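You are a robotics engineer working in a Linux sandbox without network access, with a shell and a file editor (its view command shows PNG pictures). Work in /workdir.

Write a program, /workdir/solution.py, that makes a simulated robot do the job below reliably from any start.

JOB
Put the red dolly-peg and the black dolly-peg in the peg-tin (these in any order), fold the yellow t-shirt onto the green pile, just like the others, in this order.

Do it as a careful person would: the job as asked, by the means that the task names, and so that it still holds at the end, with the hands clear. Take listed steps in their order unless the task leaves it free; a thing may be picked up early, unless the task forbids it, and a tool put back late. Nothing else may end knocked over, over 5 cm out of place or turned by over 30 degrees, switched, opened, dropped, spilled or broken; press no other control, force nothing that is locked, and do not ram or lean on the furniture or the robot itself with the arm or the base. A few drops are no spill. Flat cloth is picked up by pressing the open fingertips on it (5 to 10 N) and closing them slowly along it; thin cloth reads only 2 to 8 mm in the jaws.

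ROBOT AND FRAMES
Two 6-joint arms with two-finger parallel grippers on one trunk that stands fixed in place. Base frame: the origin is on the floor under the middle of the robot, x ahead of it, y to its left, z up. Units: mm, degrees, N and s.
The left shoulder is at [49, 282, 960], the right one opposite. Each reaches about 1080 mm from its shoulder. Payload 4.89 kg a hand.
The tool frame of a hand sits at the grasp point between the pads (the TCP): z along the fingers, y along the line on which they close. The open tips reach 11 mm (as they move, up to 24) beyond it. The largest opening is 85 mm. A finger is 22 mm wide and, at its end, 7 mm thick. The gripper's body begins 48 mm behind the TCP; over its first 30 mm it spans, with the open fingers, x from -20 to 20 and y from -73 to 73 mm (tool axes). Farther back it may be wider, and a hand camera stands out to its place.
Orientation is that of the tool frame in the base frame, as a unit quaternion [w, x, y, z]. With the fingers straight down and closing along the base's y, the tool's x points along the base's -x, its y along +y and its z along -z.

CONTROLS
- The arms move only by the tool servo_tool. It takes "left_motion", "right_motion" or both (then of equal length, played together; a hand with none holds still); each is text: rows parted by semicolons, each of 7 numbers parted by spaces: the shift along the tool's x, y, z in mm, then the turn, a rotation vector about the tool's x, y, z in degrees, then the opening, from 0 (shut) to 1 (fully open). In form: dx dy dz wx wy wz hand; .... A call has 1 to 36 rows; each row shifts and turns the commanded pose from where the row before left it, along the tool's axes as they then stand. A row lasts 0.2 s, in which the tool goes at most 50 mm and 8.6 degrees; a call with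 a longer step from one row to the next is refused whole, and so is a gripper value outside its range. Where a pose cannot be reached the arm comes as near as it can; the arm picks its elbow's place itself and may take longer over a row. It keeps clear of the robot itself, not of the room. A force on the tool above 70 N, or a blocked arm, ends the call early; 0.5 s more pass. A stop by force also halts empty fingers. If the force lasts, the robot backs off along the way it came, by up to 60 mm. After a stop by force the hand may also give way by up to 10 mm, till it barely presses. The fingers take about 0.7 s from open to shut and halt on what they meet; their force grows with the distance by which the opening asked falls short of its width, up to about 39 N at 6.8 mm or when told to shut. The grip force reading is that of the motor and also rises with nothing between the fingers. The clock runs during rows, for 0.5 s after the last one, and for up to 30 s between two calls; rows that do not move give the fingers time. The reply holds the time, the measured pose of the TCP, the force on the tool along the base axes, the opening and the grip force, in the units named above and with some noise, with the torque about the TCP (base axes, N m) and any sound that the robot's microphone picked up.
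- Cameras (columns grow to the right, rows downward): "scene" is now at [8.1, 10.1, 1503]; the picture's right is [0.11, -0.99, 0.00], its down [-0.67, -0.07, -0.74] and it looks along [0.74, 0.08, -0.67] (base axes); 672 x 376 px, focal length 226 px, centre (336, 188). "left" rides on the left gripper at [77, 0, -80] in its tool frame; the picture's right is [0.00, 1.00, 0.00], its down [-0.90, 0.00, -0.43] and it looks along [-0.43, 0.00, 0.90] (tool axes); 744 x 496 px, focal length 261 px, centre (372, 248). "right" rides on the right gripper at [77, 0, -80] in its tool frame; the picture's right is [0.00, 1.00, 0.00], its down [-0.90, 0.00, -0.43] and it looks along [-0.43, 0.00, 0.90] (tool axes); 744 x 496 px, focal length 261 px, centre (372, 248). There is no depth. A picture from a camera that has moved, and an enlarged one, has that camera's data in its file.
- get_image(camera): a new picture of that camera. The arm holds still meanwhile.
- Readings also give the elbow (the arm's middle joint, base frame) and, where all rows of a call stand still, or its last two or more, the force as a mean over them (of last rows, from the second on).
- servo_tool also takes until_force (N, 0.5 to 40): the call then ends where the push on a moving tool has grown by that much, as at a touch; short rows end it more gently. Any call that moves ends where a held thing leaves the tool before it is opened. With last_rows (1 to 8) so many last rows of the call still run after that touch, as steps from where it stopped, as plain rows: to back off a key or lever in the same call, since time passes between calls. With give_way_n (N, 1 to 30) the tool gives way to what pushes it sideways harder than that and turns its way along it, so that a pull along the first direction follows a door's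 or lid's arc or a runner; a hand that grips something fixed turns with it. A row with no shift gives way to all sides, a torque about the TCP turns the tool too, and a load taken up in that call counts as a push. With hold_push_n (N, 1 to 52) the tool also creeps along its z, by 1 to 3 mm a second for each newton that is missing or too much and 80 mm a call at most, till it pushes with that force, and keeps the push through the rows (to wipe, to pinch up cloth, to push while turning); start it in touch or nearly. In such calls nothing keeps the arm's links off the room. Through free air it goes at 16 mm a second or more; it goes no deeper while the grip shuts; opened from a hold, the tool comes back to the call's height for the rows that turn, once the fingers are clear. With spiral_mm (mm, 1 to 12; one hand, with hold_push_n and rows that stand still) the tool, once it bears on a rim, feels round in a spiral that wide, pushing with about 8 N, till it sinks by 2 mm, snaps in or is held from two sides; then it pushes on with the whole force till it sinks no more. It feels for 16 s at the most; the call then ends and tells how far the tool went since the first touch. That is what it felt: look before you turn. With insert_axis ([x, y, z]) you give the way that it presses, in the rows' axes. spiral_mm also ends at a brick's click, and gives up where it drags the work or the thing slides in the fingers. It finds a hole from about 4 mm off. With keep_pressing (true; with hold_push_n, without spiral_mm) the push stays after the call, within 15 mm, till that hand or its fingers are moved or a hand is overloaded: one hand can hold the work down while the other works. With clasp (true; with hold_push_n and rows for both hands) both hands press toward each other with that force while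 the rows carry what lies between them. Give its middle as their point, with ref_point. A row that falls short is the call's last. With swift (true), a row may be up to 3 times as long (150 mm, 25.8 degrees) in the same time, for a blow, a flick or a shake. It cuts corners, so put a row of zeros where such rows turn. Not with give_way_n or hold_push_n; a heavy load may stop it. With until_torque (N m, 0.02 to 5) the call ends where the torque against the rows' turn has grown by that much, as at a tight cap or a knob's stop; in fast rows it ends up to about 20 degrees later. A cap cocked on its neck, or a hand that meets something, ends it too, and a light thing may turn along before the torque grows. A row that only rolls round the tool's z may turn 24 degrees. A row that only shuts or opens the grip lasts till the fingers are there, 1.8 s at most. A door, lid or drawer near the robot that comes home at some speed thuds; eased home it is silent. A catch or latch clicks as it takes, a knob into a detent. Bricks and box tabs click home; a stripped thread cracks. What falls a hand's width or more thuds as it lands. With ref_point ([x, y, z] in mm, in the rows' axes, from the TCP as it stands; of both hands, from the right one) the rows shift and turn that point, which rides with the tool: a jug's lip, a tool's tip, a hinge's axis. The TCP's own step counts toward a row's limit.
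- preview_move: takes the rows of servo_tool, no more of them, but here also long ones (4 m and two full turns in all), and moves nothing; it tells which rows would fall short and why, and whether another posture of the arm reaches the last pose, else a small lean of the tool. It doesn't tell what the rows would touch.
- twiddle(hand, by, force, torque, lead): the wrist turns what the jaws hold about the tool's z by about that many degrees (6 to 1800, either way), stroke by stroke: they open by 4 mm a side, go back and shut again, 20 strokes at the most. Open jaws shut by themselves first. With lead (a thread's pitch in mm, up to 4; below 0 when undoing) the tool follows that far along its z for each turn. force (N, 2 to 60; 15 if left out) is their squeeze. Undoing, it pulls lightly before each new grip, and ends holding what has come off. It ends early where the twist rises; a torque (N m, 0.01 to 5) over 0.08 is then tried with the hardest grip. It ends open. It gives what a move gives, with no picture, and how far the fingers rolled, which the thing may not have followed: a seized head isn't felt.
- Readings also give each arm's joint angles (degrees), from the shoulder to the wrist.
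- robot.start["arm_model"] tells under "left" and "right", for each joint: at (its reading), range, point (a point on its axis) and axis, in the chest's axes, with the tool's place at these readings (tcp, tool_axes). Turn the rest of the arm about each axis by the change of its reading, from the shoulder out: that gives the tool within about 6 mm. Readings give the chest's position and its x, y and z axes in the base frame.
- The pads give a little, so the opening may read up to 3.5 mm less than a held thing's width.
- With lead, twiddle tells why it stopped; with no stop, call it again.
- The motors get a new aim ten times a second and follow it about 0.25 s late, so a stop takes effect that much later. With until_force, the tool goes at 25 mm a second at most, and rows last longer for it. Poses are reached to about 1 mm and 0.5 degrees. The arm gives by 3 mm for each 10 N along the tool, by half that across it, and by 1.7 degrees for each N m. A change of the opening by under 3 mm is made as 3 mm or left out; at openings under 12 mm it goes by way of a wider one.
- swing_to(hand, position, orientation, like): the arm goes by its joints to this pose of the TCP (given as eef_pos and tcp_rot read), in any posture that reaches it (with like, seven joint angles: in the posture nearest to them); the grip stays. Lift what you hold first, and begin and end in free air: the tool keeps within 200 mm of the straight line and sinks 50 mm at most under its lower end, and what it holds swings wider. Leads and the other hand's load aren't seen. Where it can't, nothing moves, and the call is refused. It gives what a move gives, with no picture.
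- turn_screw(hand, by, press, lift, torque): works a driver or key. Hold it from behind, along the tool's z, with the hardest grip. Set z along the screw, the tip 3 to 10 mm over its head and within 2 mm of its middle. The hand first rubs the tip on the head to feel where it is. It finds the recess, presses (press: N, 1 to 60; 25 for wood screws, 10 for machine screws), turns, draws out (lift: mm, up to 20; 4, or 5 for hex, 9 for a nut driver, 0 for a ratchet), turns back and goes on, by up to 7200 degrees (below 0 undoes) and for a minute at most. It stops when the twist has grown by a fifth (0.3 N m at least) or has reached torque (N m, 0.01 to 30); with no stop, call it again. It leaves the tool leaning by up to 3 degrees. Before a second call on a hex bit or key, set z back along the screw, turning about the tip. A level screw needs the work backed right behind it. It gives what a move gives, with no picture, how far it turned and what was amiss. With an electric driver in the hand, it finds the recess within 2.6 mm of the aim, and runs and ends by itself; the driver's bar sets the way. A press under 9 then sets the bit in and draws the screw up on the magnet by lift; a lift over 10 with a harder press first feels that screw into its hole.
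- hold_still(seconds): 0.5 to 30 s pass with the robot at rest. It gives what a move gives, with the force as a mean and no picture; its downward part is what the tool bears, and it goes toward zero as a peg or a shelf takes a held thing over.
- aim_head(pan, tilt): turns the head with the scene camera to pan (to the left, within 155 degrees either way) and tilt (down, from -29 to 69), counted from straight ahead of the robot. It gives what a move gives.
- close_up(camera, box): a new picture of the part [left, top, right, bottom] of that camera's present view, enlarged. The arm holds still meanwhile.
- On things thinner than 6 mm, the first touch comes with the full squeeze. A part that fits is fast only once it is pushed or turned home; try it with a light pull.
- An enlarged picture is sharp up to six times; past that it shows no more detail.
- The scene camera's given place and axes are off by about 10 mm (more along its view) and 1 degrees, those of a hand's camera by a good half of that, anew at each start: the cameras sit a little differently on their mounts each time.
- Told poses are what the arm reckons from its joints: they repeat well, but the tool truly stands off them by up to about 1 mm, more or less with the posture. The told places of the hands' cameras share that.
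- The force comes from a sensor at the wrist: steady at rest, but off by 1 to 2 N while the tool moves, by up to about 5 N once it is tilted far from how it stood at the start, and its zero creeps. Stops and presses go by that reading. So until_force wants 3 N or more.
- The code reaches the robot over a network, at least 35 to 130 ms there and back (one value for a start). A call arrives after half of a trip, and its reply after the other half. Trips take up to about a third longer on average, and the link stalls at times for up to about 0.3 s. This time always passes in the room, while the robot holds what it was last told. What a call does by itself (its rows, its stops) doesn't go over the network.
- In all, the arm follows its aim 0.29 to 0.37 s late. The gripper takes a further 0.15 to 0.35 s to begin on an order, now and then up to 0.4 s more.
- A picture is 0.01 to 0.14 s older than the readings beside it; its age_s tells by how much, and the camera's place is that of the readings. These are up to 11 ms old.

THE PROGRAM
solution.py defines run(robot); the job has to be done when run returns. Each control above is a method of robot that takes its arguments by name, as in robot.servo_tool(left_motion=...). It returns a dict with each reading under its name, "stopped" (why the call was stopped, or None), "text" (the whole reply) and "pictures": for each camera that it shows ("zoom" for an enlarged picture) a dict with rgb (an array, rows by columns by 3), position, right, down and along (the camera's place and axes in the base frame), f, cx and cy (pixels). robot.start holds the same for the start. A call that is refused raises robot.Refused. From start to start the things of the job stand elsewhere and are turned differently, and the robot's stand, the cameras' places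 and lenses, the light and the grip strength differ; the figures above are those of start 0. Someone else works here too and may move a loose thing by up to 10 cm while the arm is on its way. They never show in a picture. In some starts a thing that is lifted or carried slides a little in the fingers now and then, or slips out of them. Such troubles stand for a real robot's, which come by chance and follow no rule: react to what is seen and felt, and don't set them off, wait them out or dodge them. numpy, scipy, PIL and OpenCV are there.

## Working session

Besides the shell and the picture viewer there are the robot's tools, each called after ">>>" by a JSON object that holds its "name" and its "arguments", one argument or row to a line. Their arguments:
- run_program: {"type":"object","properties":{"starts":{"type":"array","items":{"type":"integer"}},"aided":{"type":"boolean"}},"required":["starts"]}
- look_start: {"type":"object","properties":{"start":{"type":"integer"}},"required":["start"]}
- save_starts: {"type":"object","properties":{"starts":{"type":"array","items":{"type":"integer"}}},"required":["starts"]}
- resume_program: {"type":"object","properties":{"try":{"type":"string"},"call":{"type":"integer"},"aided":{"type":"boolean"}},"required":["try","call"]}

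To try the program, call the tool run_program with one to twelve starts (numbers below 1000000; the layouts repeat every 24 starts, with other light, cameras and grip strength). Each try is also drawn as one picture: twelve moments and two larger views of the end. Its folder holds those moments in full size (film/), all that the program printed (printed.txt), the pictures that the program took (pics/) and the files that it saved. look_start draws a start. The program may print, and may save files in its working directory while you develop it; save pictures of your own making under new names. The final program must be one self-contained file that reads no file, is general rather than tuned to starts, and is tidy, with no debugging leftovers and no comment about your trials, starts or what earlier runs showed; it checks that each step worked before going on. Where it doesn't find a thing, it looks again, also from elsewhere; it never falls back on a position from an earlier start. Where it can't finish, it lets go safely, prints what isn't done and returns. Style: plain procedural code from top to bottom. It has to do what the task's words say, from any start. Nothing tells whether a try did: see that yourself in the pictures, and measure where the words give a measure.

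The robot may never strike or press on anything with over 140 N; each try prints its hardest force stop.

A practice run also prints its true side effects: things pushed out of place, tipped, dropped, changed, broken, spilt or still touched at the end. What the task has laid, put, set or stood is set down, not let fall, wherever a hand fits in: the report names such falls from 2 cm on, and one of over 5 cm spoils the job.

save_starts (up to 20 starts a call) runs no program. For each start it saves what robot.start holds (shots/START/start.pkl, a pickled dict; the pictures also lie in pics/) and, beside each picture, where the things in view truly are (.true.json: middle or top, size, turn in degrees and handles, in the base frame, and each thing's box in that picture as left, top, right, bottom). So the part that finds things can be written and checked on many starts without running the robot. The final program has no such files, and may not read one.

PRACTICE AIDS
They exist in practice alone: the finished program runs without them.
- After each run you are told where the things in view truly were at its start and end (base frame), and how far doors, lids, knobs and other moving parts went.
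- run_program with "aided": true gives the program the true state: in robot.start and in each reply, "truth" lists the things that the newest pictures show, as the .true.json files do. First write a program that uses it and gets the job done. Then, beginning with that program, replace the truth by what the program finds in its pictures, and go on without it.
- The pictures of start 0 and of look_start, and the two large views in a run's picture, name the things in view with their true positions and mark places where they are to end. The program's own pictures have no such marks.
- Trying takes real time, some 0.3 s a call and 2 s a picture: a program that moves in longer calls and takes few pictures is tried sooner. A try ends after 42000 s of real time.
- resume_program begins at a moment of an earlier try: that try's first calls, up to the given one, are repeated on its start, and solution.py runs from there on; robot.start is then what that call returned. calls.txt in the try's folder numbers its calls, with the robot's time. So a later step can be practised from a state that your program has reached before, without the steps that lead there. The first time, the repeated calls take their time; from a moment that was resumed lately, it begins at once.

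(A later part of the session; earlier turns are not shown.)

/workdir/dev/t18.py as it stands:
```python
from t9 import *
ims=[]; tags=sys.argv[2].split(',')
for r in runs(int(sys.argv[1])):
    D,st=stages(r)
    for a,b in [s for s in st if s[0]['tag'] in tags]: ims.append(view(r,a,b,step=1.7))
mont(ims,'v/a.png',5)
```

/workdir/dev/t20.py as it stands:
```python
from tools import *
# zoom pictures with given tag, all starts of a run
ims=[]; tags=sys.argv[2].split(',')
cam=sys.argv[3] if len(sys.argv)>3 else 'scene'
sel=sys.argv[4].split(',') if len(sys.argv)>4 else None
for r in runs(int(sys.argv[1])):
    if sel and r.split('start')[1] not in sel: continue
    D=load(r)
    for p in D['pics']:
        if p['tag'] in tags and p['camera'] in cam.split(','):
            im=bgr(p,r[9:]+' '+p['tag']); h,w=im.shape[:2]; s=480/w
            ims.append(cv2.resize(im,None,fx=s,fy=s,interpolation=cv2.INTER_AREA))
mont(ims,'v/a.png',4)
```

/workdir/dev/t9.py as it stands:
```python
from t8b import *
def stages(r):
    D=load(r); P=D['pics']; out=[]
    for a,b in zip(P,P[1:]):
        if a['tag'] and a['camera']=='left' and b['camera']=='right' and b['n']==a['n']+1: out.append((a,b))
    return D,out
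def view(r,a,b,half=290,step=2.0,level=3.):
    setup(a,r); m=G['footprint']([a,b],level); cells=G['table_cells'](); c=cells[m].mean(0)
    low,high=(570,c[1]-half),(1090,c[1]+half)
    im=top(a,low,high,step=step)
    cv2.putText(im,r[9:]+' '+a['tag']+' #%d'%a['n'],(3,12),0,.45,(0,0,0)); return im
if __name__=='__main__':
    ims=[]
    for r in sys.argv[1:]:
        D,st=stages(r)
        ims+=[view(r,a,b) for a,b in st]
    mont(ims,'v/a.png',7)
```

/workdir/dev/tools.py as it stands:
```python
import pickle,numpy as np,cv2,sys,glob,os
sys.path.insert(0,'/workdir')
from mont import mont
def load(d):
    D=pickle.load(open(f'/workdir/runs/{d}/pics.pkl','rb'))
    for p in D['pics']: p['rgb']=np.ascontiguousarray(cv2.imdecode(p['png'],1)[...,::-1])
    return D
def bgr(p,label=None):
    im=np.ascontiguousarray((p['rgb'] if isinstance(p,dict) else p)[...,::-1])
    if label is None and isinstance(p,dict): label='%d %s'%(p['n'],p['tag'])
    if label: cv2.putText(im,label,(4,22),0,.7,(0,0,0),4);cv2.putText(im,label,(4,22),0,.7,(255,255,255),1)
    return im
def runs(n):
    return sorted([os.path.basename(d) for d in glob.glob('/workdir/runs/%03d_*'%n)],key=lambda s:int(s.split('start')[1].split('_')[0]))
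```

View /workdir/v/a.png

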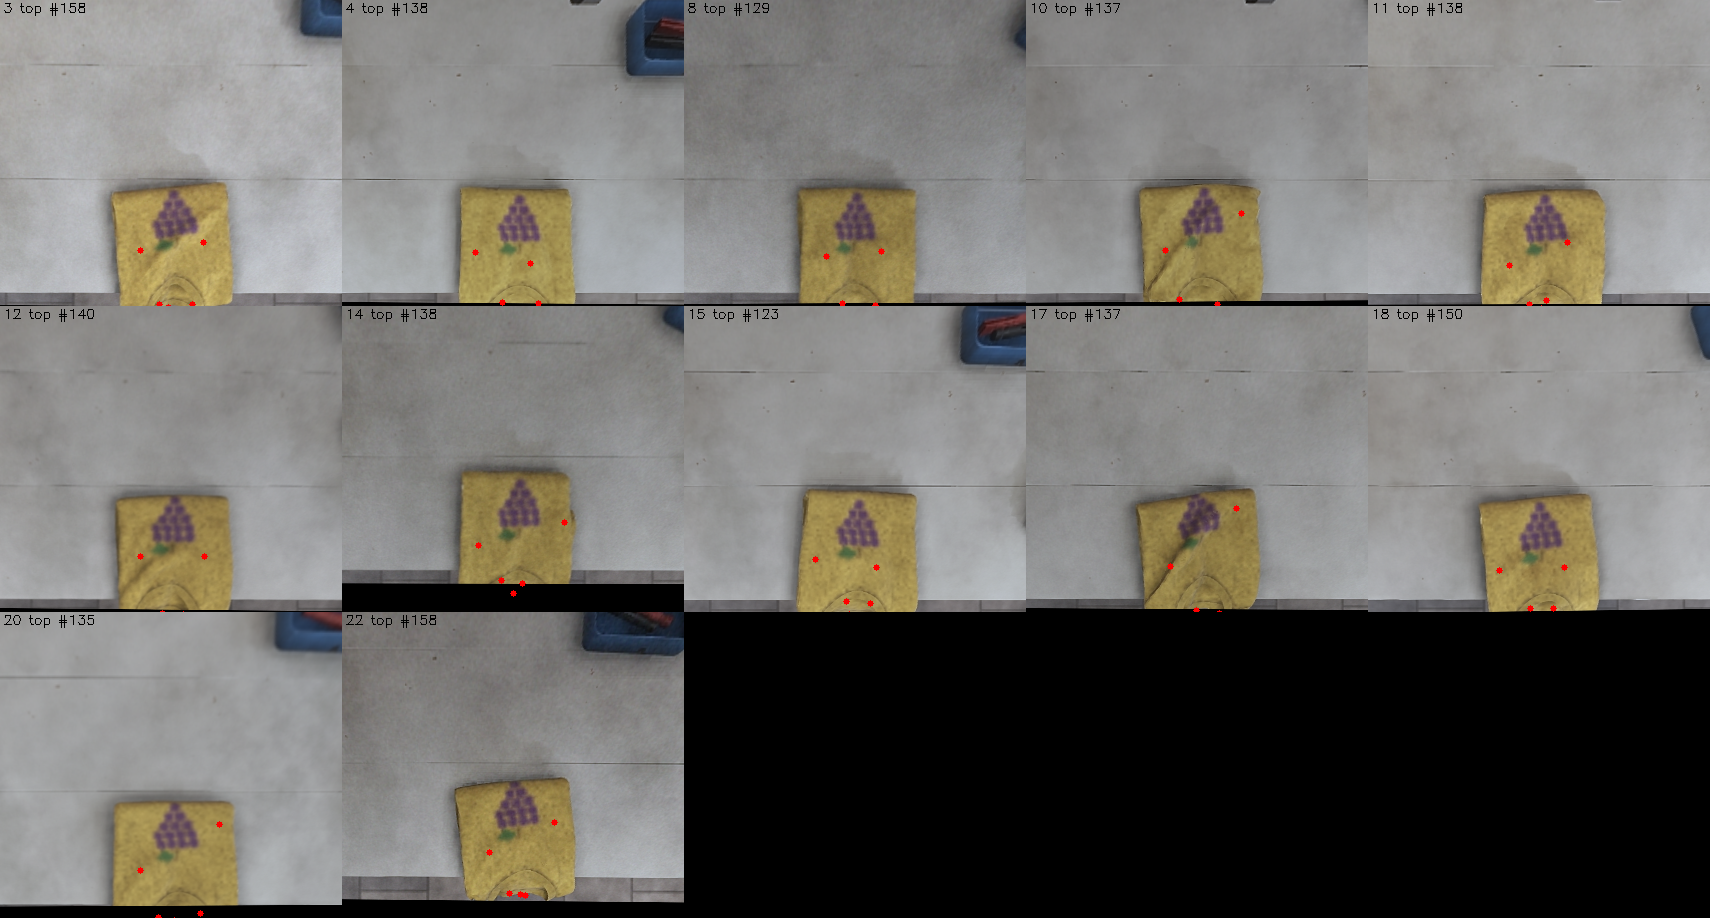

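```bash
cd /workdir && python3 dev/t20.py 16 gripped; cp v/a.png v/b.png; python3 dev/t20.py 16 hanging; cp v/a.png v/c.png; python3 dev/t20.py 16 open; grep -A12 "== transfer" runs/016_start{4,10,17}/log.txt | cut -c1-260
```

```text
runs/016_start4/log.txt:   == transfer
runs/016_start4/log.txt-#163 t=336.3 real 10 rows 9 {'swift': True} l [547.4, 72.7, 872.8] F[-1.8, -1.0, 1.4] w85.2 g0 r [548.7, -64.4, 874.1] F[-0.6, -1.5, -2.2] w85.2 g0 
runs/016_start4/log.txt-#164 t=338.6 real 32 rows 8  l [584.7, 73.0, 733.1] F[-2.0, -1.1, 0.9] w85.2 g0 r [587.7, -64.4, 733.9] F[-0.6, -1.4, -2.1] w85.2 g0 
runs/016_start4/log.txt-#165 close_up scene {'centre': [662, 7, 754], 'top_z': 774, 'own_corners': [[574, -38, 747], [575, 23, 751], [660, 69, 749], [642, -25, 749]], 'lies_open': 0.27, 'neck': [557, 8, 733]}
runs/016_start4/log.txt-#166 get_image left {'centre': [662, 7, 754], 'top_z': 774, 'own_corners': [[574, -38, 747], [575, 23, 751], [660, 69, 749], [642, -25, 749]], 'lies_open': 0.27, 'neck': [557, 8, 733]}
runs/016_start4/log.txt-#167 get_image right {'centre': [662, 7, 754], 'top_z': 774, 'own_corners': [[574, -38, 747], [575, 23, 751], [660, 69, 749], [642, -25, 749]], 'lies_open': 0.27, 'neck': [557, 8, 733]}
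runs/016_start4/log.txt-#168 t=342.0 real 113 rows 11  l [559.0, 79.4, 751.1] F[-0.8, -1.9, 6.7] w8.0 g12 r [561.5, -70.5, 751.0] F[0.6, -0.1, 2.2] w8.4 g10 
runs/016_start4/log.txt-#169 t=348.8 real 340 rows 2  l [558.6, 79.4, 752.3] F[-1.7, -1.6, 3.4] w7.2 g11 r [561.4, -70.2, 752.0] F[-0.1, -1.0, -0.3] w8.0 g10 
runs/016_start4/log.txt-#170 close_up scene {'centre': [654, 7, 753], 'top_z': 773, 'own_corners': [[566, -38, 745], [570, 25, 746], [653, 70, 749], [635, -25, 748]], 'lies_open': 0.28, 'neck': [544, 9, 735]}
runs/016_start4/log.txt-#171 get_image left {'centre': [654, 7, 753], 'top_z': 773, 'own_corners': [[566, -38, 745], [570, 25, 746], [653, 70, 749], [635, -25, 748]], 'lies_open': 0.28, 'neck': [544, 9, 735]}
runs/016_start4/log.txt-#172 get_image right {'centre': [654, 7, 753], 'top_z': 773, 'own_corners': [[566, -38, 745], [570, 25, 746], [653, 70, 749], [635, -25, 748]], 'lies_open': 0.28, 'neck': [544, 9, 735]}
runs/016_start4/log.txt-#173 t=353.0 real 179 rows 11  l [631.5, 80.8, 1015.6] F[-1.6, -2.1, 0.5] w6.8 g10 r [633.2, -70.8, 1015.8] F[-0.4, -1.6, -3.1] w7.6 g9 
runs/016_start4/log.txt-#174 close_up scene {'centre': [677, 5, 943], 'top_z': 1025, 'own_corners': [[638, -38, 1009], [646, 28, 1010], [670, 70, 942], [666, -30, 958]], 'lies_open': 0.15, 'neck': [616, 10, 999]}
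--
runs/016_start10/log.txt:   == transfer
runs/016_start10/log.txt-#162 t=340.0 real 8 rows 9 {'swift': True} l [547.8, 88.2, 872.9] F[-0.3, -0.3, -0.7] w85.3 g0 r [547.6, -54.1, 874.4] F[-3.6, -4.6, 4.5] w85.3 g0 
runs/016_start10/log.txt-#163 t=342.4 real 30 rows 8  l [586.0, 89.3, 732.1] F[-0.8, -0.1, -0.4] w85.3 g0 r [585.8, -53.1, 733.8] F[-4.1, -4.8, 4.5] w85.3 g0 
runs/016_start10/log.txt-#164 close_up scene {'centre': [675, 18, 755], 'top_z': 787, 'own_corners': [[573, -12, 756], [582, 54, 754], [665, 73, 749], [727, -56, 749]], 'lies_open': 0.26, 'neck': [569, 21, 764]}
runs/016_start10/log.txt-#165 get_image left {'centre': [675, 18, 755], 'top_z': 787, 'own_corners': [[573, -12, 756], [582, 54, 754], [665, 73, 749], [727, -56, 749]], 'lies_open': 0.26, 'neck': [569, 21, 764]}
runs/016_start10/log.txt-#166 get_image right {'centre': [675, 18, 755], 'top_z': 787, 'own_corners': [[573, -12, 756], [582, 54, 754], [665, 73, 749], [727, -56, 749]], 'lies_open': 0.26, 'neck': [569, 21, 764]}
runs/016_start10/log.txt-#167 t=345.9 real 122 rows 11  l [559.9, 94.9, 750.4] F[1.7, -1.0, 6.3] w7.1 g13 r [559.1, -59.7, 750.7] F[-3.4, -3.7, 7.9] w8.0 g10 
runs/016_start10/log.txt-#168 t=352.8 real 332 rows 2  l [560.2, 95.0, 752.1] F[0.6, -1.3, 1.9] w6.0 g17 r [559.6, -59.9, 750.7] F[-3.8, -3.7, 8.1] w7.1 g13 
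runs/016_start10/log.txt-#169 close_up scene {'centre': [668, 17, 754], 'top_z': 788, 'own_corners': [[566, -14, 751], [575, 54, 748], [662, 72, 749], [720, -59, 749]], 'lies_open': 0.27, 'neck': [559, 19, 750]}
runs/016_start10/log.txt-#170 get_image left {'centre': [668, 17, 754], 'top_z': 788, 'own_corners': [[566, -14, 751], [575, 54, 748], [662, 72, 749], [720, -59, 749]], 'lies_open': 0.27, 'neck': [559, 19, 750]}
runs/016_start10/log.txt-#171 get_image right {'centre': [668, 17, 754], 'top_z': 788, 'own_corners': [[566, -14, 751], [575, 54, 748], [662, 72, 749], [720, -59, 749]], 'lies_open': 0.27, 'neck': [559, 19, 750]}
runs/016_start10/log.txt-#172 t=356.1 real 116 rows 10  l [620.0, 97.2, 983.8] F[0.3, -0.4, -2.4] w5.6 g16 r [619.4, -57.6, 986.6] F[-4.1, -4.0, 4.4] w6.9 g12 
runs/016_start10/log.txt-#173 close_up scene {'centre': [667, 18, 900], 'top_z': 994, 'own_corners': [[628, -11, 987], [636, 57, 978], [653, 76, 901], [672, -59, 849]], 'lies_open': 0.13, 'neck': [621, 21, 984]}
--
runs/016_start17/log.txt:   == transfer
runs/016_start17/log.txt-#157 t=309.8 real 9 rows 9 {'swift': True} l [546.7, 86.5, 873.0] F[-0.3, -2.7, 3.3] w84.9 g0 r [546.8, -65.7, 872.2] F[0.0, 0.2, 0.0] w85.2 g0 
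runs/016_start17/log.txt-#158 t=312.1 real 27 rows 8  l [584.1, 87.3, 732.5] F[-0.7, -3.1, 3.2] w84.9 g0 r [586.0, -66.6, 732.0] F[-0.4, 0.9, 0.3] w85.2 g0 
runs/016_start17/log.txt-#159 close_up scene {'centre': [669, 17, 753], 'top_z': 783, 'own_corners': [[568, -22, 725], [561, 32, 737], [647, 60, 749], [745, -52, 757]], 'lies_open': 0.26, 'neck': [573, 17, 740]}
runs/016_start17/log.txt-#160 get_image left {'centre': [669, 17, 753], 'top_z': 783, 'own_corners': [[568, -22, 725], [561, 32, 737], [647, 60, 749], [745, -52, 757]], 'lies_open': 0.26, 'neck': [573, 17, 740]}
runs/016_start17/log.txt-#161 get_image right {'centre': [669, 17, 753], 'top_z': 783, 'own_corners': [[568, -22, 725], [561, 32, 737], [647, 60, 749], [745, -52, 757]], 'lies_open': 0.26, 'neck': [573, 17, 740]}
runs/016_start17/log.txt-#162 t=315.4 real 117 rows 11  l [557.0, 93.7, 750.2] F[-1.7, -3.2, 8.0] w8.4 g12 r [559.4, -73.1, 750.0] F[0.7, 0.5, 6.5] w8.1 g11 
runs/016_start17/log.txt-#163 t=321.7 real 300 rows 2  l [556.6, 93.7, 750.4] F[-1.6, -3.7, 5.1] w8.1 g10 r [559.5, -72.4, 751.7] F[0.3, 0.7, 5.7] w6.8 g14 
runs/016_start17/log.txt-#164 close_up scene {'centre': [654, 21, 753], 'top_z': 785, 'own_corners': [[551, -24, 746], [550, 34, 746], [632, 64, 749], [732, -45, 759]], 'lies_open': 0.27, 'neck': [554, 15, 744]}
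runs/016_start17/log.txt-#165 get_image left {'centre': [654, 21, 753], 'top_z': 785, 'own_corners': [[551, -24, 746], [550, 34, 746], [632, 64, 749], [732, -45, 759]], 'lies_open': 0.27, 'neck': [554, 15, 744]}
runs/016_start17/log.txt-#166 get_image right {'centre': [654, 21, 753], 'top_z': 785, 'own_corners': [[551, -24, 746], [550, 34, 746], [632, 64, 749], [732, -45, 759]], 'lies_open': 0.27, 'neck': [554, 15, 744]}
runs/016_start17/log.txt-#167 t=324.8 real 120 rows 10  l [618.8, 97.5, 985.5] F[-0.5, -2.7, 2.6] w7.8 g10 r [619.7, -66.3, 985.5] F[-0.4, 0.1, -0.4] w5.9 g12 
runs/016_start17/log.txt-#168 close_up scene {'centre': [664, 22, 907], 'top_z': 995, 'own_corners': [[611, -18, 980], [612, 38, 987], [653, 66, 927], [695, -45, 839]], 'lies_open': 0.13, 'neck': [615, 21, 984]}
```

View /workdir/v/b.png

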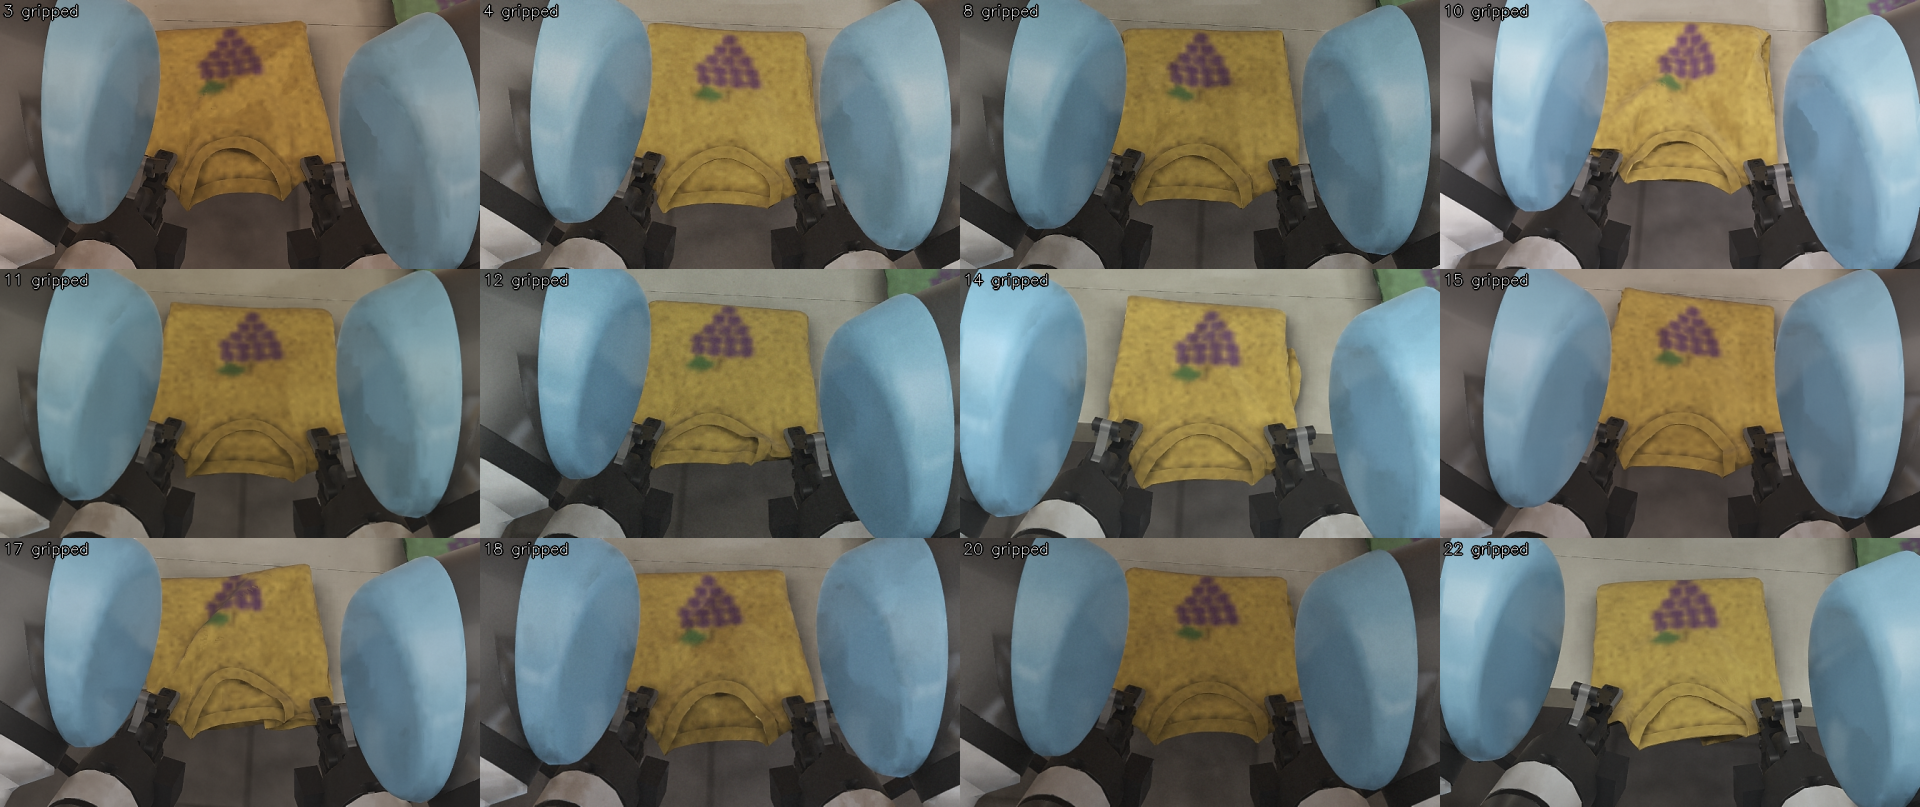

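View /workdir/v/c.png

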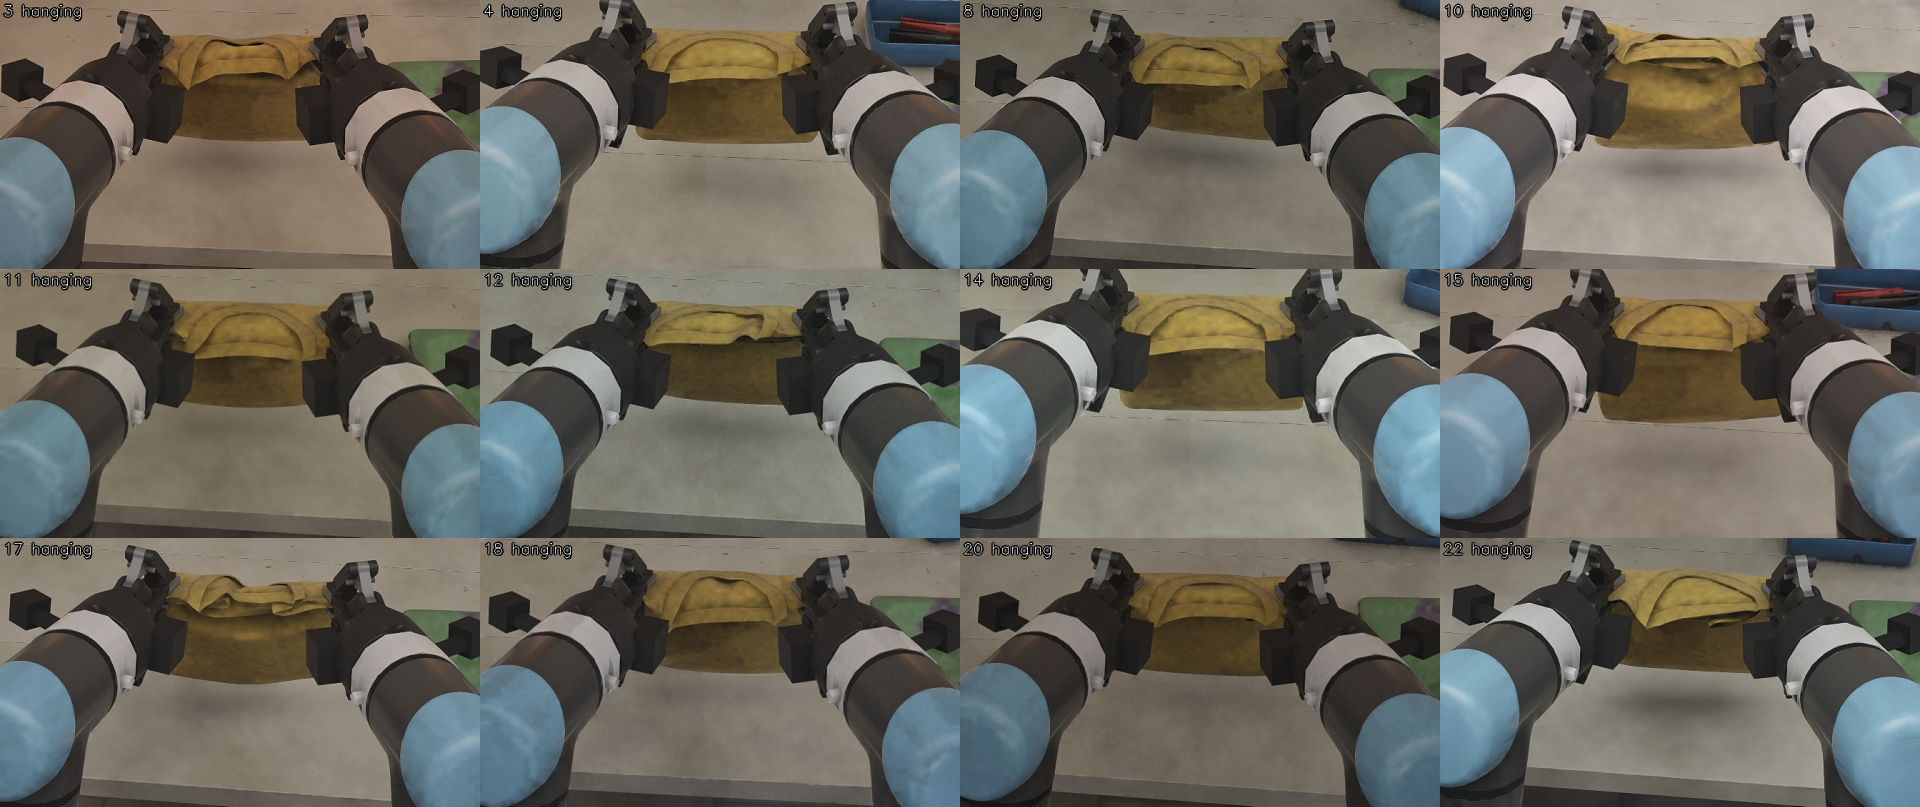

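```bash
cd /workdir && python3 dev/t18.py 16 pull; cp v/a.png v/b.png; python3 dev/t18.py 16 side-1; for k in 3 4 8 10 11 12 14 15 17 18 20 22; do echo "--- $k"; sed -n '/== pull/,/== fetch/p' runs/016_start$k/log.txt | grep -v "get_image\|swift" | cut -c1-230; done
```

```text
--- 3
   == pull
   pull [588.2, 2.5, 362.9, 0.0, 421.0, 178.9] [582.0, 16.8] 148.4 {'right': ([598.0, -61.0], 93, 0), 'left': ([592.0, 69.0], -87, 0)}
#148 t=282.5 real 175 rows 14  l [591.2, 76.9, 767.7] F[-2.2, 0.2, 4.1] w4.1 g21 r [600.5, -64.1, 769.8] F[0.9, 0.2, 4.9] w4.1 g21 
#149 t=285.8 real 117 rows 10  l [531.3, 98.4, 840.1] F[-2.2, 2.6, -0.9] w27.6 g0 r [532.8, -60.2, 840.8] F[-1.0, 1.3, 0.0] w28.1 g0 
   == top
   top [574.8, 8.5, 2.6, 0.0, 418.1, 179.7] [577.0, 8.6] 243.0 {'right': ([972.0, -39.0], 66, 25, 0), 'left': ([970.0, 95.0], -65, 20, 0)}
#154 t=299.9 real 297 rows 14  l [967.0, 106.0, 770.0] F[-1.5, 0.6, 5.8] w4.3 g6 r [969.4, -48.7, 771.0] F[-2.3, 0.1, 6.4] w4.3 g4 
#155 t=302.5 real 115 rows 2  l [966.6, 106.0, 770.5] F[-0.8, 0.8, 1.2] w3.1 g21 r [969.1, -48.8, 771.7] F[-1.4, 0.9, 2.0] w1.7 g21 
#156 t=308.2 real 191 rows 22  l [501.8, 104.3, 828.1] F[-2.6, 3.1, 0.2] w28.3 g0 r [510.7, -91.4, 834.8] F[-1.9, 1.6, 0.6] w28.3 g0 
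   packet True [724.9, 20.5, 184.4, 0.0, 164.2, 185.5] 0
   == fetch
--- 4
   == pull
   pull [593.4, -11.7, 3.5, 0.0, 426.6, 176.0] [588.0, 5.3] 149.1 {'right': ([600.0, -79.0], 93, 0), 'left': ([596.0, 49.0], -87, 0)}
#126 t=249.7 real 315 rows 14  l [596.6, 54.2, 769.1] F[1.1, 0.3, 5.3] w4.4 g5 r [602.9, -83.3, 769.5] F[1.8, 0.3, 6.1] w4.4 g6 
#127 t=252.4 real 112 rows 2  l [596.7, 54.2, 770.0] F[0.1, 0.1, 0.6] w3.2 g21 r [603.0, -83.4, 770.4] F[0.8, 0.6, 2.7] w3.2 g21 
#128 t=256.4 real 118 rows 10  l [537.6, 83.8, 841.2] F[-1.3, -0.8, 0.0] w28.0 g0 r [538.6, -72.5, 840.7] F[0.1, -1.2, -1.4] w28.0 g0 
   == top
   top [572.8, 4.7, 1.1, 0.0, 427.3, 175.2] [577.0, 4.8] 243.2 {'right': ([972.0, -53.0], 69, 25, 0), 'left': ([972.0, 79.0], -62, 20, 0)}
#133 t=267.4 real 181 rows 14  l [968.9, 86.4, 770.0] F[-1.1, 0.0, 6.9] w3.6 g21 r [970.6, -63.1, 769.6] F[-0.1, -1.1, 5.2] w0.0 g18 
#134 t=268.8 real 49 rows 3  r [970.0, -63.3, 774.4] F[0.6, -0.8, 0.9] w40.0 g0 
#135 t=273.7 real 193 rows 11  r [970.1, -63.1, 769.6] F[0.5, 0.2, 4.4] w4.0 g21 
#136 t=279.4 real 223 rows 22  l [503.9, 95.5, 830.7] F[-1.0, -1.7, 0.6] w28.4 g0 r [510.5, -95.2, 829.9] F[-0.6, -1.4, -1.2] w27.6 g0 
   packet True [762.0, 4.5, 179.9, 0.0, 192.3, 181.6] 604
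   == fetch
--- 8
   == pull
   pull [588.0, -3.2, 361.6, 0.0, 422.4, 183.2] [576.0, 4.7] 153.4 {'right': ([596.0, -63.0], 92, 0), 'left': ([590.0, 61.0], -88, 0)}
#118 t=228.5 real 259 rows 14  l [590.1, 74.2, 769.2] F[-1.1, -2.9, 1.1] w4.5 g9 r [598.5, -67.2, 768.4] F[0.1, -0.7, 5.6] w3.9 g12 
#119 t=230.8 real 100 rows 2  l [590.1, 74.2, 768.7] F[-0.9, -2.9, 1.9] w3.3 g37 r [598.3, -67.5, 769.4] F[0.2, -0.5, 1.4] w3.3 g37 
#120 t=233.9 real 116 rows 10  l [529.2, 106.5, 839.9] F[-0.8, -5.2, -0.7] w27.9 g0 r [525.5, -62.7, 840.9] F[-2.8, 0.8, -1.4] w27.9 g0 
   == top
   top [571.1, -0.1, 1.6, 0.0, 420.0, 182.4] [577.0, 0.1] 243.0 {'right': ([970.0, -55.0], 60, 20, 0), 'left': ([972.0, 77.0], -61, 20, 0)}
#125 t=252.5 real 431 rows 14  l [968.4, 85.7, 770.5] F[-1.7, -3.0, 4.0] w3.6 g6 r [967.2, -67.9, 769.6] F[-0.4, 2.4, 3.6] w1.5 g37 
#126 t=254.4 real 66 rows 2  l [967.9, 85.7, 770.9] F[-1.1, -3.6, 2.3] w2.4 g36 
#127 t=259.9 real 188 rows 22  l [502.2, 93.3, 831.4] F[-0.4, -6.9, -0.2] w28.5 g0 r [507.1, -95.7, 836.3] F[-2.4, 0.9, -0.5] w27.6 g0 
   packet True [725.0, 1.3, 179.9, 0.0, 161.0, 187.4] 0
   == fetch
--- 10
   == pull
   pull [587.5, 12.9, 1.9, 0.0, 436.1, 181.4] [582.0, 22.1] 148.2 {'right': ([594.0, -53.0], 92, 0), 'left': ([592.0, 75.0], -88, 0)}
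#126 t=254.1 real 360 rows 14  l [593.6, 82.8, 767.7] F[-0.1, 0.1, 5.0] w4.1 g8 r [593.9, -58.1, 769.4] F[-4.5, 1.5, 6.4] w4.1 g25 
#127 t=256.1 real 87 rows 2  l [593.2, 82.9, 768.0] F[-0.5, -0.7, 1.7] w3.2 g24 
#128 t=260.4 real 116 rows 10  l [533.1, 103.4, 839.9] F[-0.9, -0.4, -1.0] w28.0 g0 r [532.3, -56.8, 842.2] F[-2.4, -3.1, 3.4] w28.4 g0 
   == top
   top [574.1, 19.9, 0.2, 0.0, 433.7, 180.5] [582.0, 20.0] 243.4 {'right': ([974.0, -45.0], 63, 25, 0), 'left': ([972.0, 87.0], -68, 20, 0)}
#133 t=275.3 real 361 rows 14  l [970.2, 99.4, 769.0] F[-1.7, -1.9, 6.0] w4.3 g5 r [969.9, -53.1, 769.5] F[-1.1, -0.3, 2.7] w2.0 g25 
#134 t=277.2 real 79 rows 2  l [970.2, 99.4, 769.5] F[-0.5, -1.3, 1.6] w3.2 g25 
#135 t=282.6 real 186 rows 21  l [512.0, 114.8, 828.6] F[0.2, -0.8, -1.2] w28.0 g0 r [510.7, -78.9, 835.7] F[-4.6, -3.6, 3.8] w28.0 g0 
   packet True [731.7, 22.0, 182.6, 0.0, 166.9, 187.9] 0
   == fetch
--- 11
   == pull
   pull [589.9, -0.6, 0.4, 0.0, 418.9, 178.4] [582.0, 1.2] 148.6 {'right': ([598.0, -65.0], 90, 0), 'left': ([592.0, 61.0], -90, 0)}
#127 t=259.1 real 494 rows 14  l [593.5, 68.0, 768.6] F[0.0, -1.0, 2.2] w3.7 g12 r [600.6, -70.4, 768.8] F[0.1, 0.0, 4.5] w4.7 g10 
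#128 t=261.1 real 79 rows 2  l [593.6, 67.5, 768.1] F[-0.2, -1.0, 2.3] w3.1 g36 r [600.7, -70.4, 769.0] F[-0.8, 0.3, 2.3] w3.7 g36 
#129 t=265.4 real 137 rows 10  l [533.4, 80.5, 842.6] F[-1.7, 1.0, -0.8] w27.9 g0 r [531.7, -77.9, 840.6] F[0.1, -0.4, -2.9] w27.6 g0 
   == top
   top [576.4, -1.5, 0.5, 0.0, 412.8, 179.1] [572.0, -1.5] 236.7 {'right': ([966.0, -63.0], 64, 20, 0), 'left': ([962.0, 69.0], -67, 20, 0)}
#134 t=280.9 real 310 rows 14  l [960.1, 79.0, 769.7] F[-1.4, -1.0, 0.9] w4.0 g9 r [963.8, -70.3, 769.3] F[-2.0, 0.4, 3.9] w1.6 g36 
#135 t=282.5 real 64 rows 2  l [960.7, 78.9, 769.8] F[-1.8, -1.2, 0.6] w2.8 g36 
#136 t=288.0 real 204 rows 21  l [501.7, 92.5, 830.0] F[-2.1, 2.4, -0.6] w27.9 g0 r [501.1, -94.6, 830.4] F[-0.4, -1.7, -4.4] w28.5 g0 
   packet True [719.7, 3.8, 181.6, 0.0, 146.8, 193.0] 0
   == fetch
--- 12
   == pull
   pull [588.7, 11.8, 1.8, 0.0, 421.8, 177.3] [582.0, 20.4] 148.4 {'right': ([598.0, -55.0], 92, 0), 'left': ([592.0, 75.0], -88, 0)}
#129 t=235.0 real 287 rows 14  l [594.6, 81.9, 768.0] F[-0.6, 0.1, 4.5] w4.0 g8 r [600.8, -58.9, 768.8] F[0.2, 0.3, 4.4] w3.6 g34 
#130 t=236.9 real 64 rows 2  l [594.4, 82.0, 768.0] F[-0.4, -0.1, 1.5] w2.9 g34 
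#131 t=241.0 real 117 rows 10  l [532.9, 100.7, 840.8] F[1.4, -0.9, 0.3] w28.1 g0 r [533.2, -57.4, 841.2] F[1.2, 0.7, 0.5] w27.5 g0 
   == top
   top [566.7, 17.5, 0.4, 0.0, 421.4, 175.3] [577.0, 17.6] 240.1 {'right': ([964.0, -45.0], 63, 20, 0), 'left': ([974.0, 87.0], -63, 20, 0)}
#136 t=255.4 real 314 rows 14  l [973.0, 96.8, 769.5] F[-0.2, -0.1, 3.8] w2.9 g8 r [962.3, -51.2, 770.2] F[-1.6, 1.0, 2.3] w2.0 g34 
#137 t=257.3 real 67 rows 2  l [972.6, 96.8, 769.7] F[-0.1, -0.5, 2.0] w2.0 g34 
#138 t=262.9 real 206 rows 22  l [520.3, 110.5, 836.7] F[1.7, -1.3, 1.4] w28.1 g0 r [520.9, -72.9, 836.9] F[1.1, 2.3, -1.3] w28.1 g0 
   packet True [724.7, 22.6, 181.7, 0.0, 161.0, 180.8] 0
   == fetch
--- 14
   == pull
   pull [638.0, -3.1, 2.6, 0.0, 427.0, 168.1] [630.0, 9.6] 156.8 {'right': ([646.0, -69.0], 93, 0), 'left': ([642.0, 59.0], -87, 0)}
#127 t=251.7 real 339 rows 14  l [643.6, 64.7, 769.0] F[-0.7, 1.7, 4.0] w3.5 g34 r [645.4, -76.5, 768.5] F[0.9, -0.5, 2.3] w3.2 g34 
#128 t=255.0 real 112 rows 10  l [581.0, 89.2, 840.9] F[2.0, 1.4, -1.5] w28.5 g0 r [578.9, -70.6, 841.7] F[2.3, -0.5, -1.2] w28.0 g0 
   == top
   top [620.2, 7.4, 0.7, 0.0, 422.7, 168.6] [625.0, 7.4] 281.5 {'right': ([1016.0, -55.0], 59, 35, 0), 'left': ([1018.0, 79.0], -52, 30, 0)}
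#133 t=270.1 real 320 rows 14  l [1011.3, 91.3, 769.8] F[0.3, 0.5, 2.0] w4.0 g5 r [1007.3, -70.6, 769.0] F[1.7, 0.7, 4.9] w3.5 g5 
#134 t=272.6 real 100 rows 2  l [1011.6, 91.3, 769.7] F[0.1, 1.1, 1.3] w2.8 g34 r [1006.9, -70.6, 769.6] F[2.6, -0.9, 0.3] w1.5 g34 
#135 t=278.5 real 197 rows 21  l [559.9, 102.3, 840.9] F[3.4, 0.0, 0.3] w28.0 g0 r [569.6, -92.9, 836.3] F[3.5, -1.4, -1.5] w27.5 g0  | left hand out of reach, approached as far as the arm can: row 21 (row 21: joint 4 at its end (
#136 t=280.6 real 43 rows 1  l [559.8, 102.2, 842.0] F[2.8, 0.1, 0.1] w34.0 g0 r [570.4, -92.8, 835.4] F[3.3, -1.7, -1.2] w33.5 g0 
   packet False [801.9, 9.2, 180.7, 0.0, 190.8, 181.9] 624
   == fetch
--- 15
   == pull
   pull [589.8, -5.6, 0.3, 0.0, 425.5, 179.8] [582.0, -4.3] 148.2 {'right': ([596.0, -73.0], 90, 0), 'left': ([594.0, 61.0], -90, 0)}
#110 t=202.5 real 254 rows 14  l [595.1, 67.4, 767.9] F[-0.6, 0.5, 3.7] w2.9 g10 r [597.2, -80.9, 769.0] F[-0.8, -0.8, 2.4] w3.5 g12 
#111 t=204.0 real 56 rows 2  l [595.1, 67.5, 767.7] F[0.1, 0.4, 3.0] w2.6 g34 r [597.4, -80.8, 768.9] F[-0.9, -0.6, 4.0] w3.2 g34 
#112 t=207.4 real 96 rows 10  l [531.5, 75.7, 840.3] F[0.0, 0.9, 0.7] w28.5 g0 r [531.9, -85.4, 841.6] F[-0.6, -0.1, -0.1] w28.2 g0 
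   == top
   top [573.7, -5.0, -0.6, 0.0, 426.5, 179.3] [577.0, -5.1] 249.4 {'right': ([976.0, -77.0], 67, 25, 0), 'left': ([982.0, 57.0], -64, 25, 0)}
#117 t=221.8 real 245 rows 14  l [978.4, 68.6, 769.1] F[-0.9, 0.8, 3.9] w3.2 g10 r [973.0, -90.8, 770.0] F[-2.3, -0.9, 4.2] w0.6 g0 
#118 t=223.1 real 40 rows 3  r [973.1, -90.6, 774.3] F[-1.5, -0.6, -1.3] w40.0 g0 
#119 t=227.4 real 151 rows 11  r [973.3, -90.9, 769.3] F[-2.0, -0.4, 2.4] w3.2 g34 
#120 t=229.3 real 78 rows 2  l [978.9, 68.7, 769.2] F[0.2, 0.3, 3.5] w2.6 g33 
#121 t=235.3 real 243 rows 22  l [506.4, 96.1, 834.3] F[1.3, 2.9, 0.8] w28.5 g0 r [506.1, -107.7, 831.1] F[-1.2, 1.4, -0.9] w28.2 g0 
   packet True [766.3, -10.7, 178.2, 0.0, 201.4, 185.5] 638
   == fetch
--- 17
   == pull
   pull [586.0, 2.7, 2.6, 0.0, 429.6, 184.6] [582.0, 15.7] 148.1 {'right': ([594.0, -63.0], 93, 0), 'left': ([590.0, 63.0], -87, 0)}
#126 t=238.7 real 236 rows 14  l [589.4, 71.4, 769.1] F[1.3, 1.0, 7.5] w4.0 g3 r [595.2, -70.2, 768.6] F[0.9, 0.3, 4.8] w4.3 g21 
#127 t=241.1 real 70 rows 2  l [589.5, 71.6, 770.0] F[1.2, 0.7, 1.4] w2.8 g21 
#128 t=244.7 real 102 rows 10  l [530.1, 96.9, 841.6] F[0.2, -2.0, 2.2] w27.9 g0 r [530.8, -65.3, 840.3] F[0.2, 0.3, -0.1] w28.5 g0 
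   == top
   top [573.1, 11.3, 1.2, 0.0, 420.4, 184.5] [577.0, 11.4] 240.2 {'right': ([970.0, -47.0], 69, 25, 0), 'left': ([970.0, 87.0], -67, 20, 0)}
#133 t=258.8 real 313 rows 14  l [965.2, 98.9, 770.2] F[-1.4, -0.5, 10.6] w4.0 g6 r [966.9, -59.3, 770.0] F[-1.6, -0.1, 6.9] w2.5 g3 
#134 t=261.6 real 118 rows 2  l [965.2, 98.8, 771.0] F[0.8, -0.4, 3.2] w2.8 g21 r [967.0, -59.5, 770.5] F[0.3, 0.4, 2.6] w1.2 g21 
#135 t=267.4 real 205 rows 22  l [503.1, 107.5, 829.9] F[-0.1, -2.3, 2.7] w28.5 g0 r [508.3, -93.6, 830.5] F[-0.2, 0.2, 0.3] w27.6 g0 
   packet True [731.6, 23.7, 185.4, 0.0, 171.5, 188.8] 0
   == fetch
--- 18
   == pull
   pull [587.2, -8.8, 362.3, 0.0, 422.0, 176.8] [582.0, 2.6] 147.4 {'right': ([592.0, -75.0], 92, 0), 'left': ([588.0, 59.0], -88, 0)}
#139 t=286.6 real 528 rows 14  l [587.9, 66.1, 768.5] F[0.6, -0.1, 0.5] w2.8 g13 r [594.5, -81.6, 768.3] F[1.5, -0.5, 2.4] w4.0 g4 
#140 t=288.0 real 45 rows 2  l [587.8, 66.1, 768.7] F[0.2, -0.2, 0.5] w2.4 g33 r [594.8, -81.6, 768.2] F[1.6, -0.3, 2.6] w2.8 g33 
#141 t=291.2 real 88 rows 10  l [531.3, 82.8, 842.6] F[0.6, 0.5, -1.5] w28.4 g0 r [532.6, -77.9, 841.4] F[0.6, 0.4, -0.5] w27.6 g0 
   == top
   top [574.7, -2.3, 1.3, 0.0, 420.0, 175.9] [577.0, -2.2] 236.9 {'right': ([960.0, -59.0], 69, 20, 0), 'left': ([970.0, 73.0], -62, 20, 0)}
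#146 t=305.7 real 216 rows 14  l [966.1, 83.4, 769.5] F[-0.1, -0.5, 3.1] w3.6 g34 r [959.5, -70.3, 770.4] F[1.2, -0.7, 3.4] w2.8 g4 
#147 t=307.4 real 49 rows 2  r [959.6, -70.4, 770.4] F[1.1, -0.5, 4.0] w2.0 g33 
#148 t=312.8 real 137 rows 21  l [503.0, 90.4, 832.2] F[1.5, 1.9, -2.1] w27.6 g0 r [509.7, -99.2, 829.6] F[1.2, 1.3, 0.0] w28.1 g0 
   packet True [718.1, 10.2, 186.0, 0.0, 153.2, 182.9] 0
   == fetch
--- 20
   == pull
   pull [588.0, -5.5, 2.7, 0.0, 423.5, 181.1] [582.0, 7.7] 148.4 {'right': ([594.0, -73.0], 93, 0), 'left': ([594.0, 55.0], -87, 0)}
#125 t=257.6 real 138 rows 14  l [594.0, 62.3, 768.7] F[-0.5, 0.8, 5.8] w4.3 g29 r [596.8, -79.5, 768.9] F[-0.3, -1.2, 3.9] w1.9 g30 
#126 t=260.9 real 117 rows 10  l [532.0, 88.7, 841.2] F[2.2, 0.6, 0.3] w28.1 g0 r [533.6, -72.6, 841.5] F[-2.2, -0.1, 0.6] w28.1 g0 
   == top
   top [588.0, 4.4, 1.6, 0.0, 404.4, 183.7] [577.0, 4.1] 239.4 {'right': ([968.0, -51.0], 60, 20, 0), 'left': ([964.0, 85.0], -66, 20, 0)}
#131 t=275.7 real 342 rows 14  l [960.9, 96.5, 769.4] F[-0.1, 0.6, 7.5] w3.2 g4 r [966.6, -62.6, 769.5] F[-1.3, -1.0, 3.8] w1.6 g30 
#132 t=277.9 real 83 rows 2  l [960.4, 96.6, 770.7] F[0.5, 0.7, 1.7] w1.9 g30 
#133 t=283.4 real 193 rows 21  l [503.5, 102.1, 830.7] F[3.9, 1.2, 0.4] w28.1 g0 r [507.8, -89.9, 835.7] F[-4.5, -0.9, 2.1] w27.5 g0 
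   packet True [725.1, 4.3, 180.6, 0.0, 138.2, 196.8] 0
   == fetch
--- 22
   == pull
   pull [624.8, 1.1, 2.0, 0.0, 416.0, 175.3] [590.0, 10.8] 153.5 {'right': ([626.0, -66.0], 92, 0), 'left': ([626.0, 66.0], -88, 0)}
#148 t=319.4 real 268 rows 14  l [626.1, 73.9, 767.6] F[-0.3, 0.2, 0.9] w2.0 g42 r [626.1, -74.1, 767.6] F[-1.2, 0.0, 0.7] w1.6 g40 
#149 t=322.8 real 103 rows 10  l [539.0, 92.1, 841.9] F[1.0, 0.0, 0.0] w28.1 g0 r [539.8, -70.3, 842.2] F[-0.7, 0.4, 0.1] w27.5 g0 
   == top
   top [621.7, 6.7, 2.6, 0.0, 380.8, 174.7] [625.0, 6.8] 249.7 {'right': ([982.0, -42.0], 61, 25, 0), 'left': ([978.0, 90.0], -60, 20, 0)}
#154 t=337.2 real 310 rows 14  l [974.1, 99.9, 769.4] F[-0.2, -0.5, 4.6] w4.0 g8 r [977.2, -56.7, 768.9] F[-1.8, -0.9, 5.2] w2.0 g41 
#155 t=338.8 real 62 rows 2  l [973.8, 100.3, 769.3] F[-0.6, -0.4, 4.6] w2.9 g41 
#156 t=344.9 real 219 rows 23  l [547.9, 99.5, 831.3] F[2.7, 1.7, 1.0] w28.1 g0 r [555.7, -94.8, 840.7] F[-2.0, -0.1, 1.3] w28.1 g0 
   packet True [760.4, 21.8, 186.4, 0.0, 163.0, 178.2] 0
   == fetch
```

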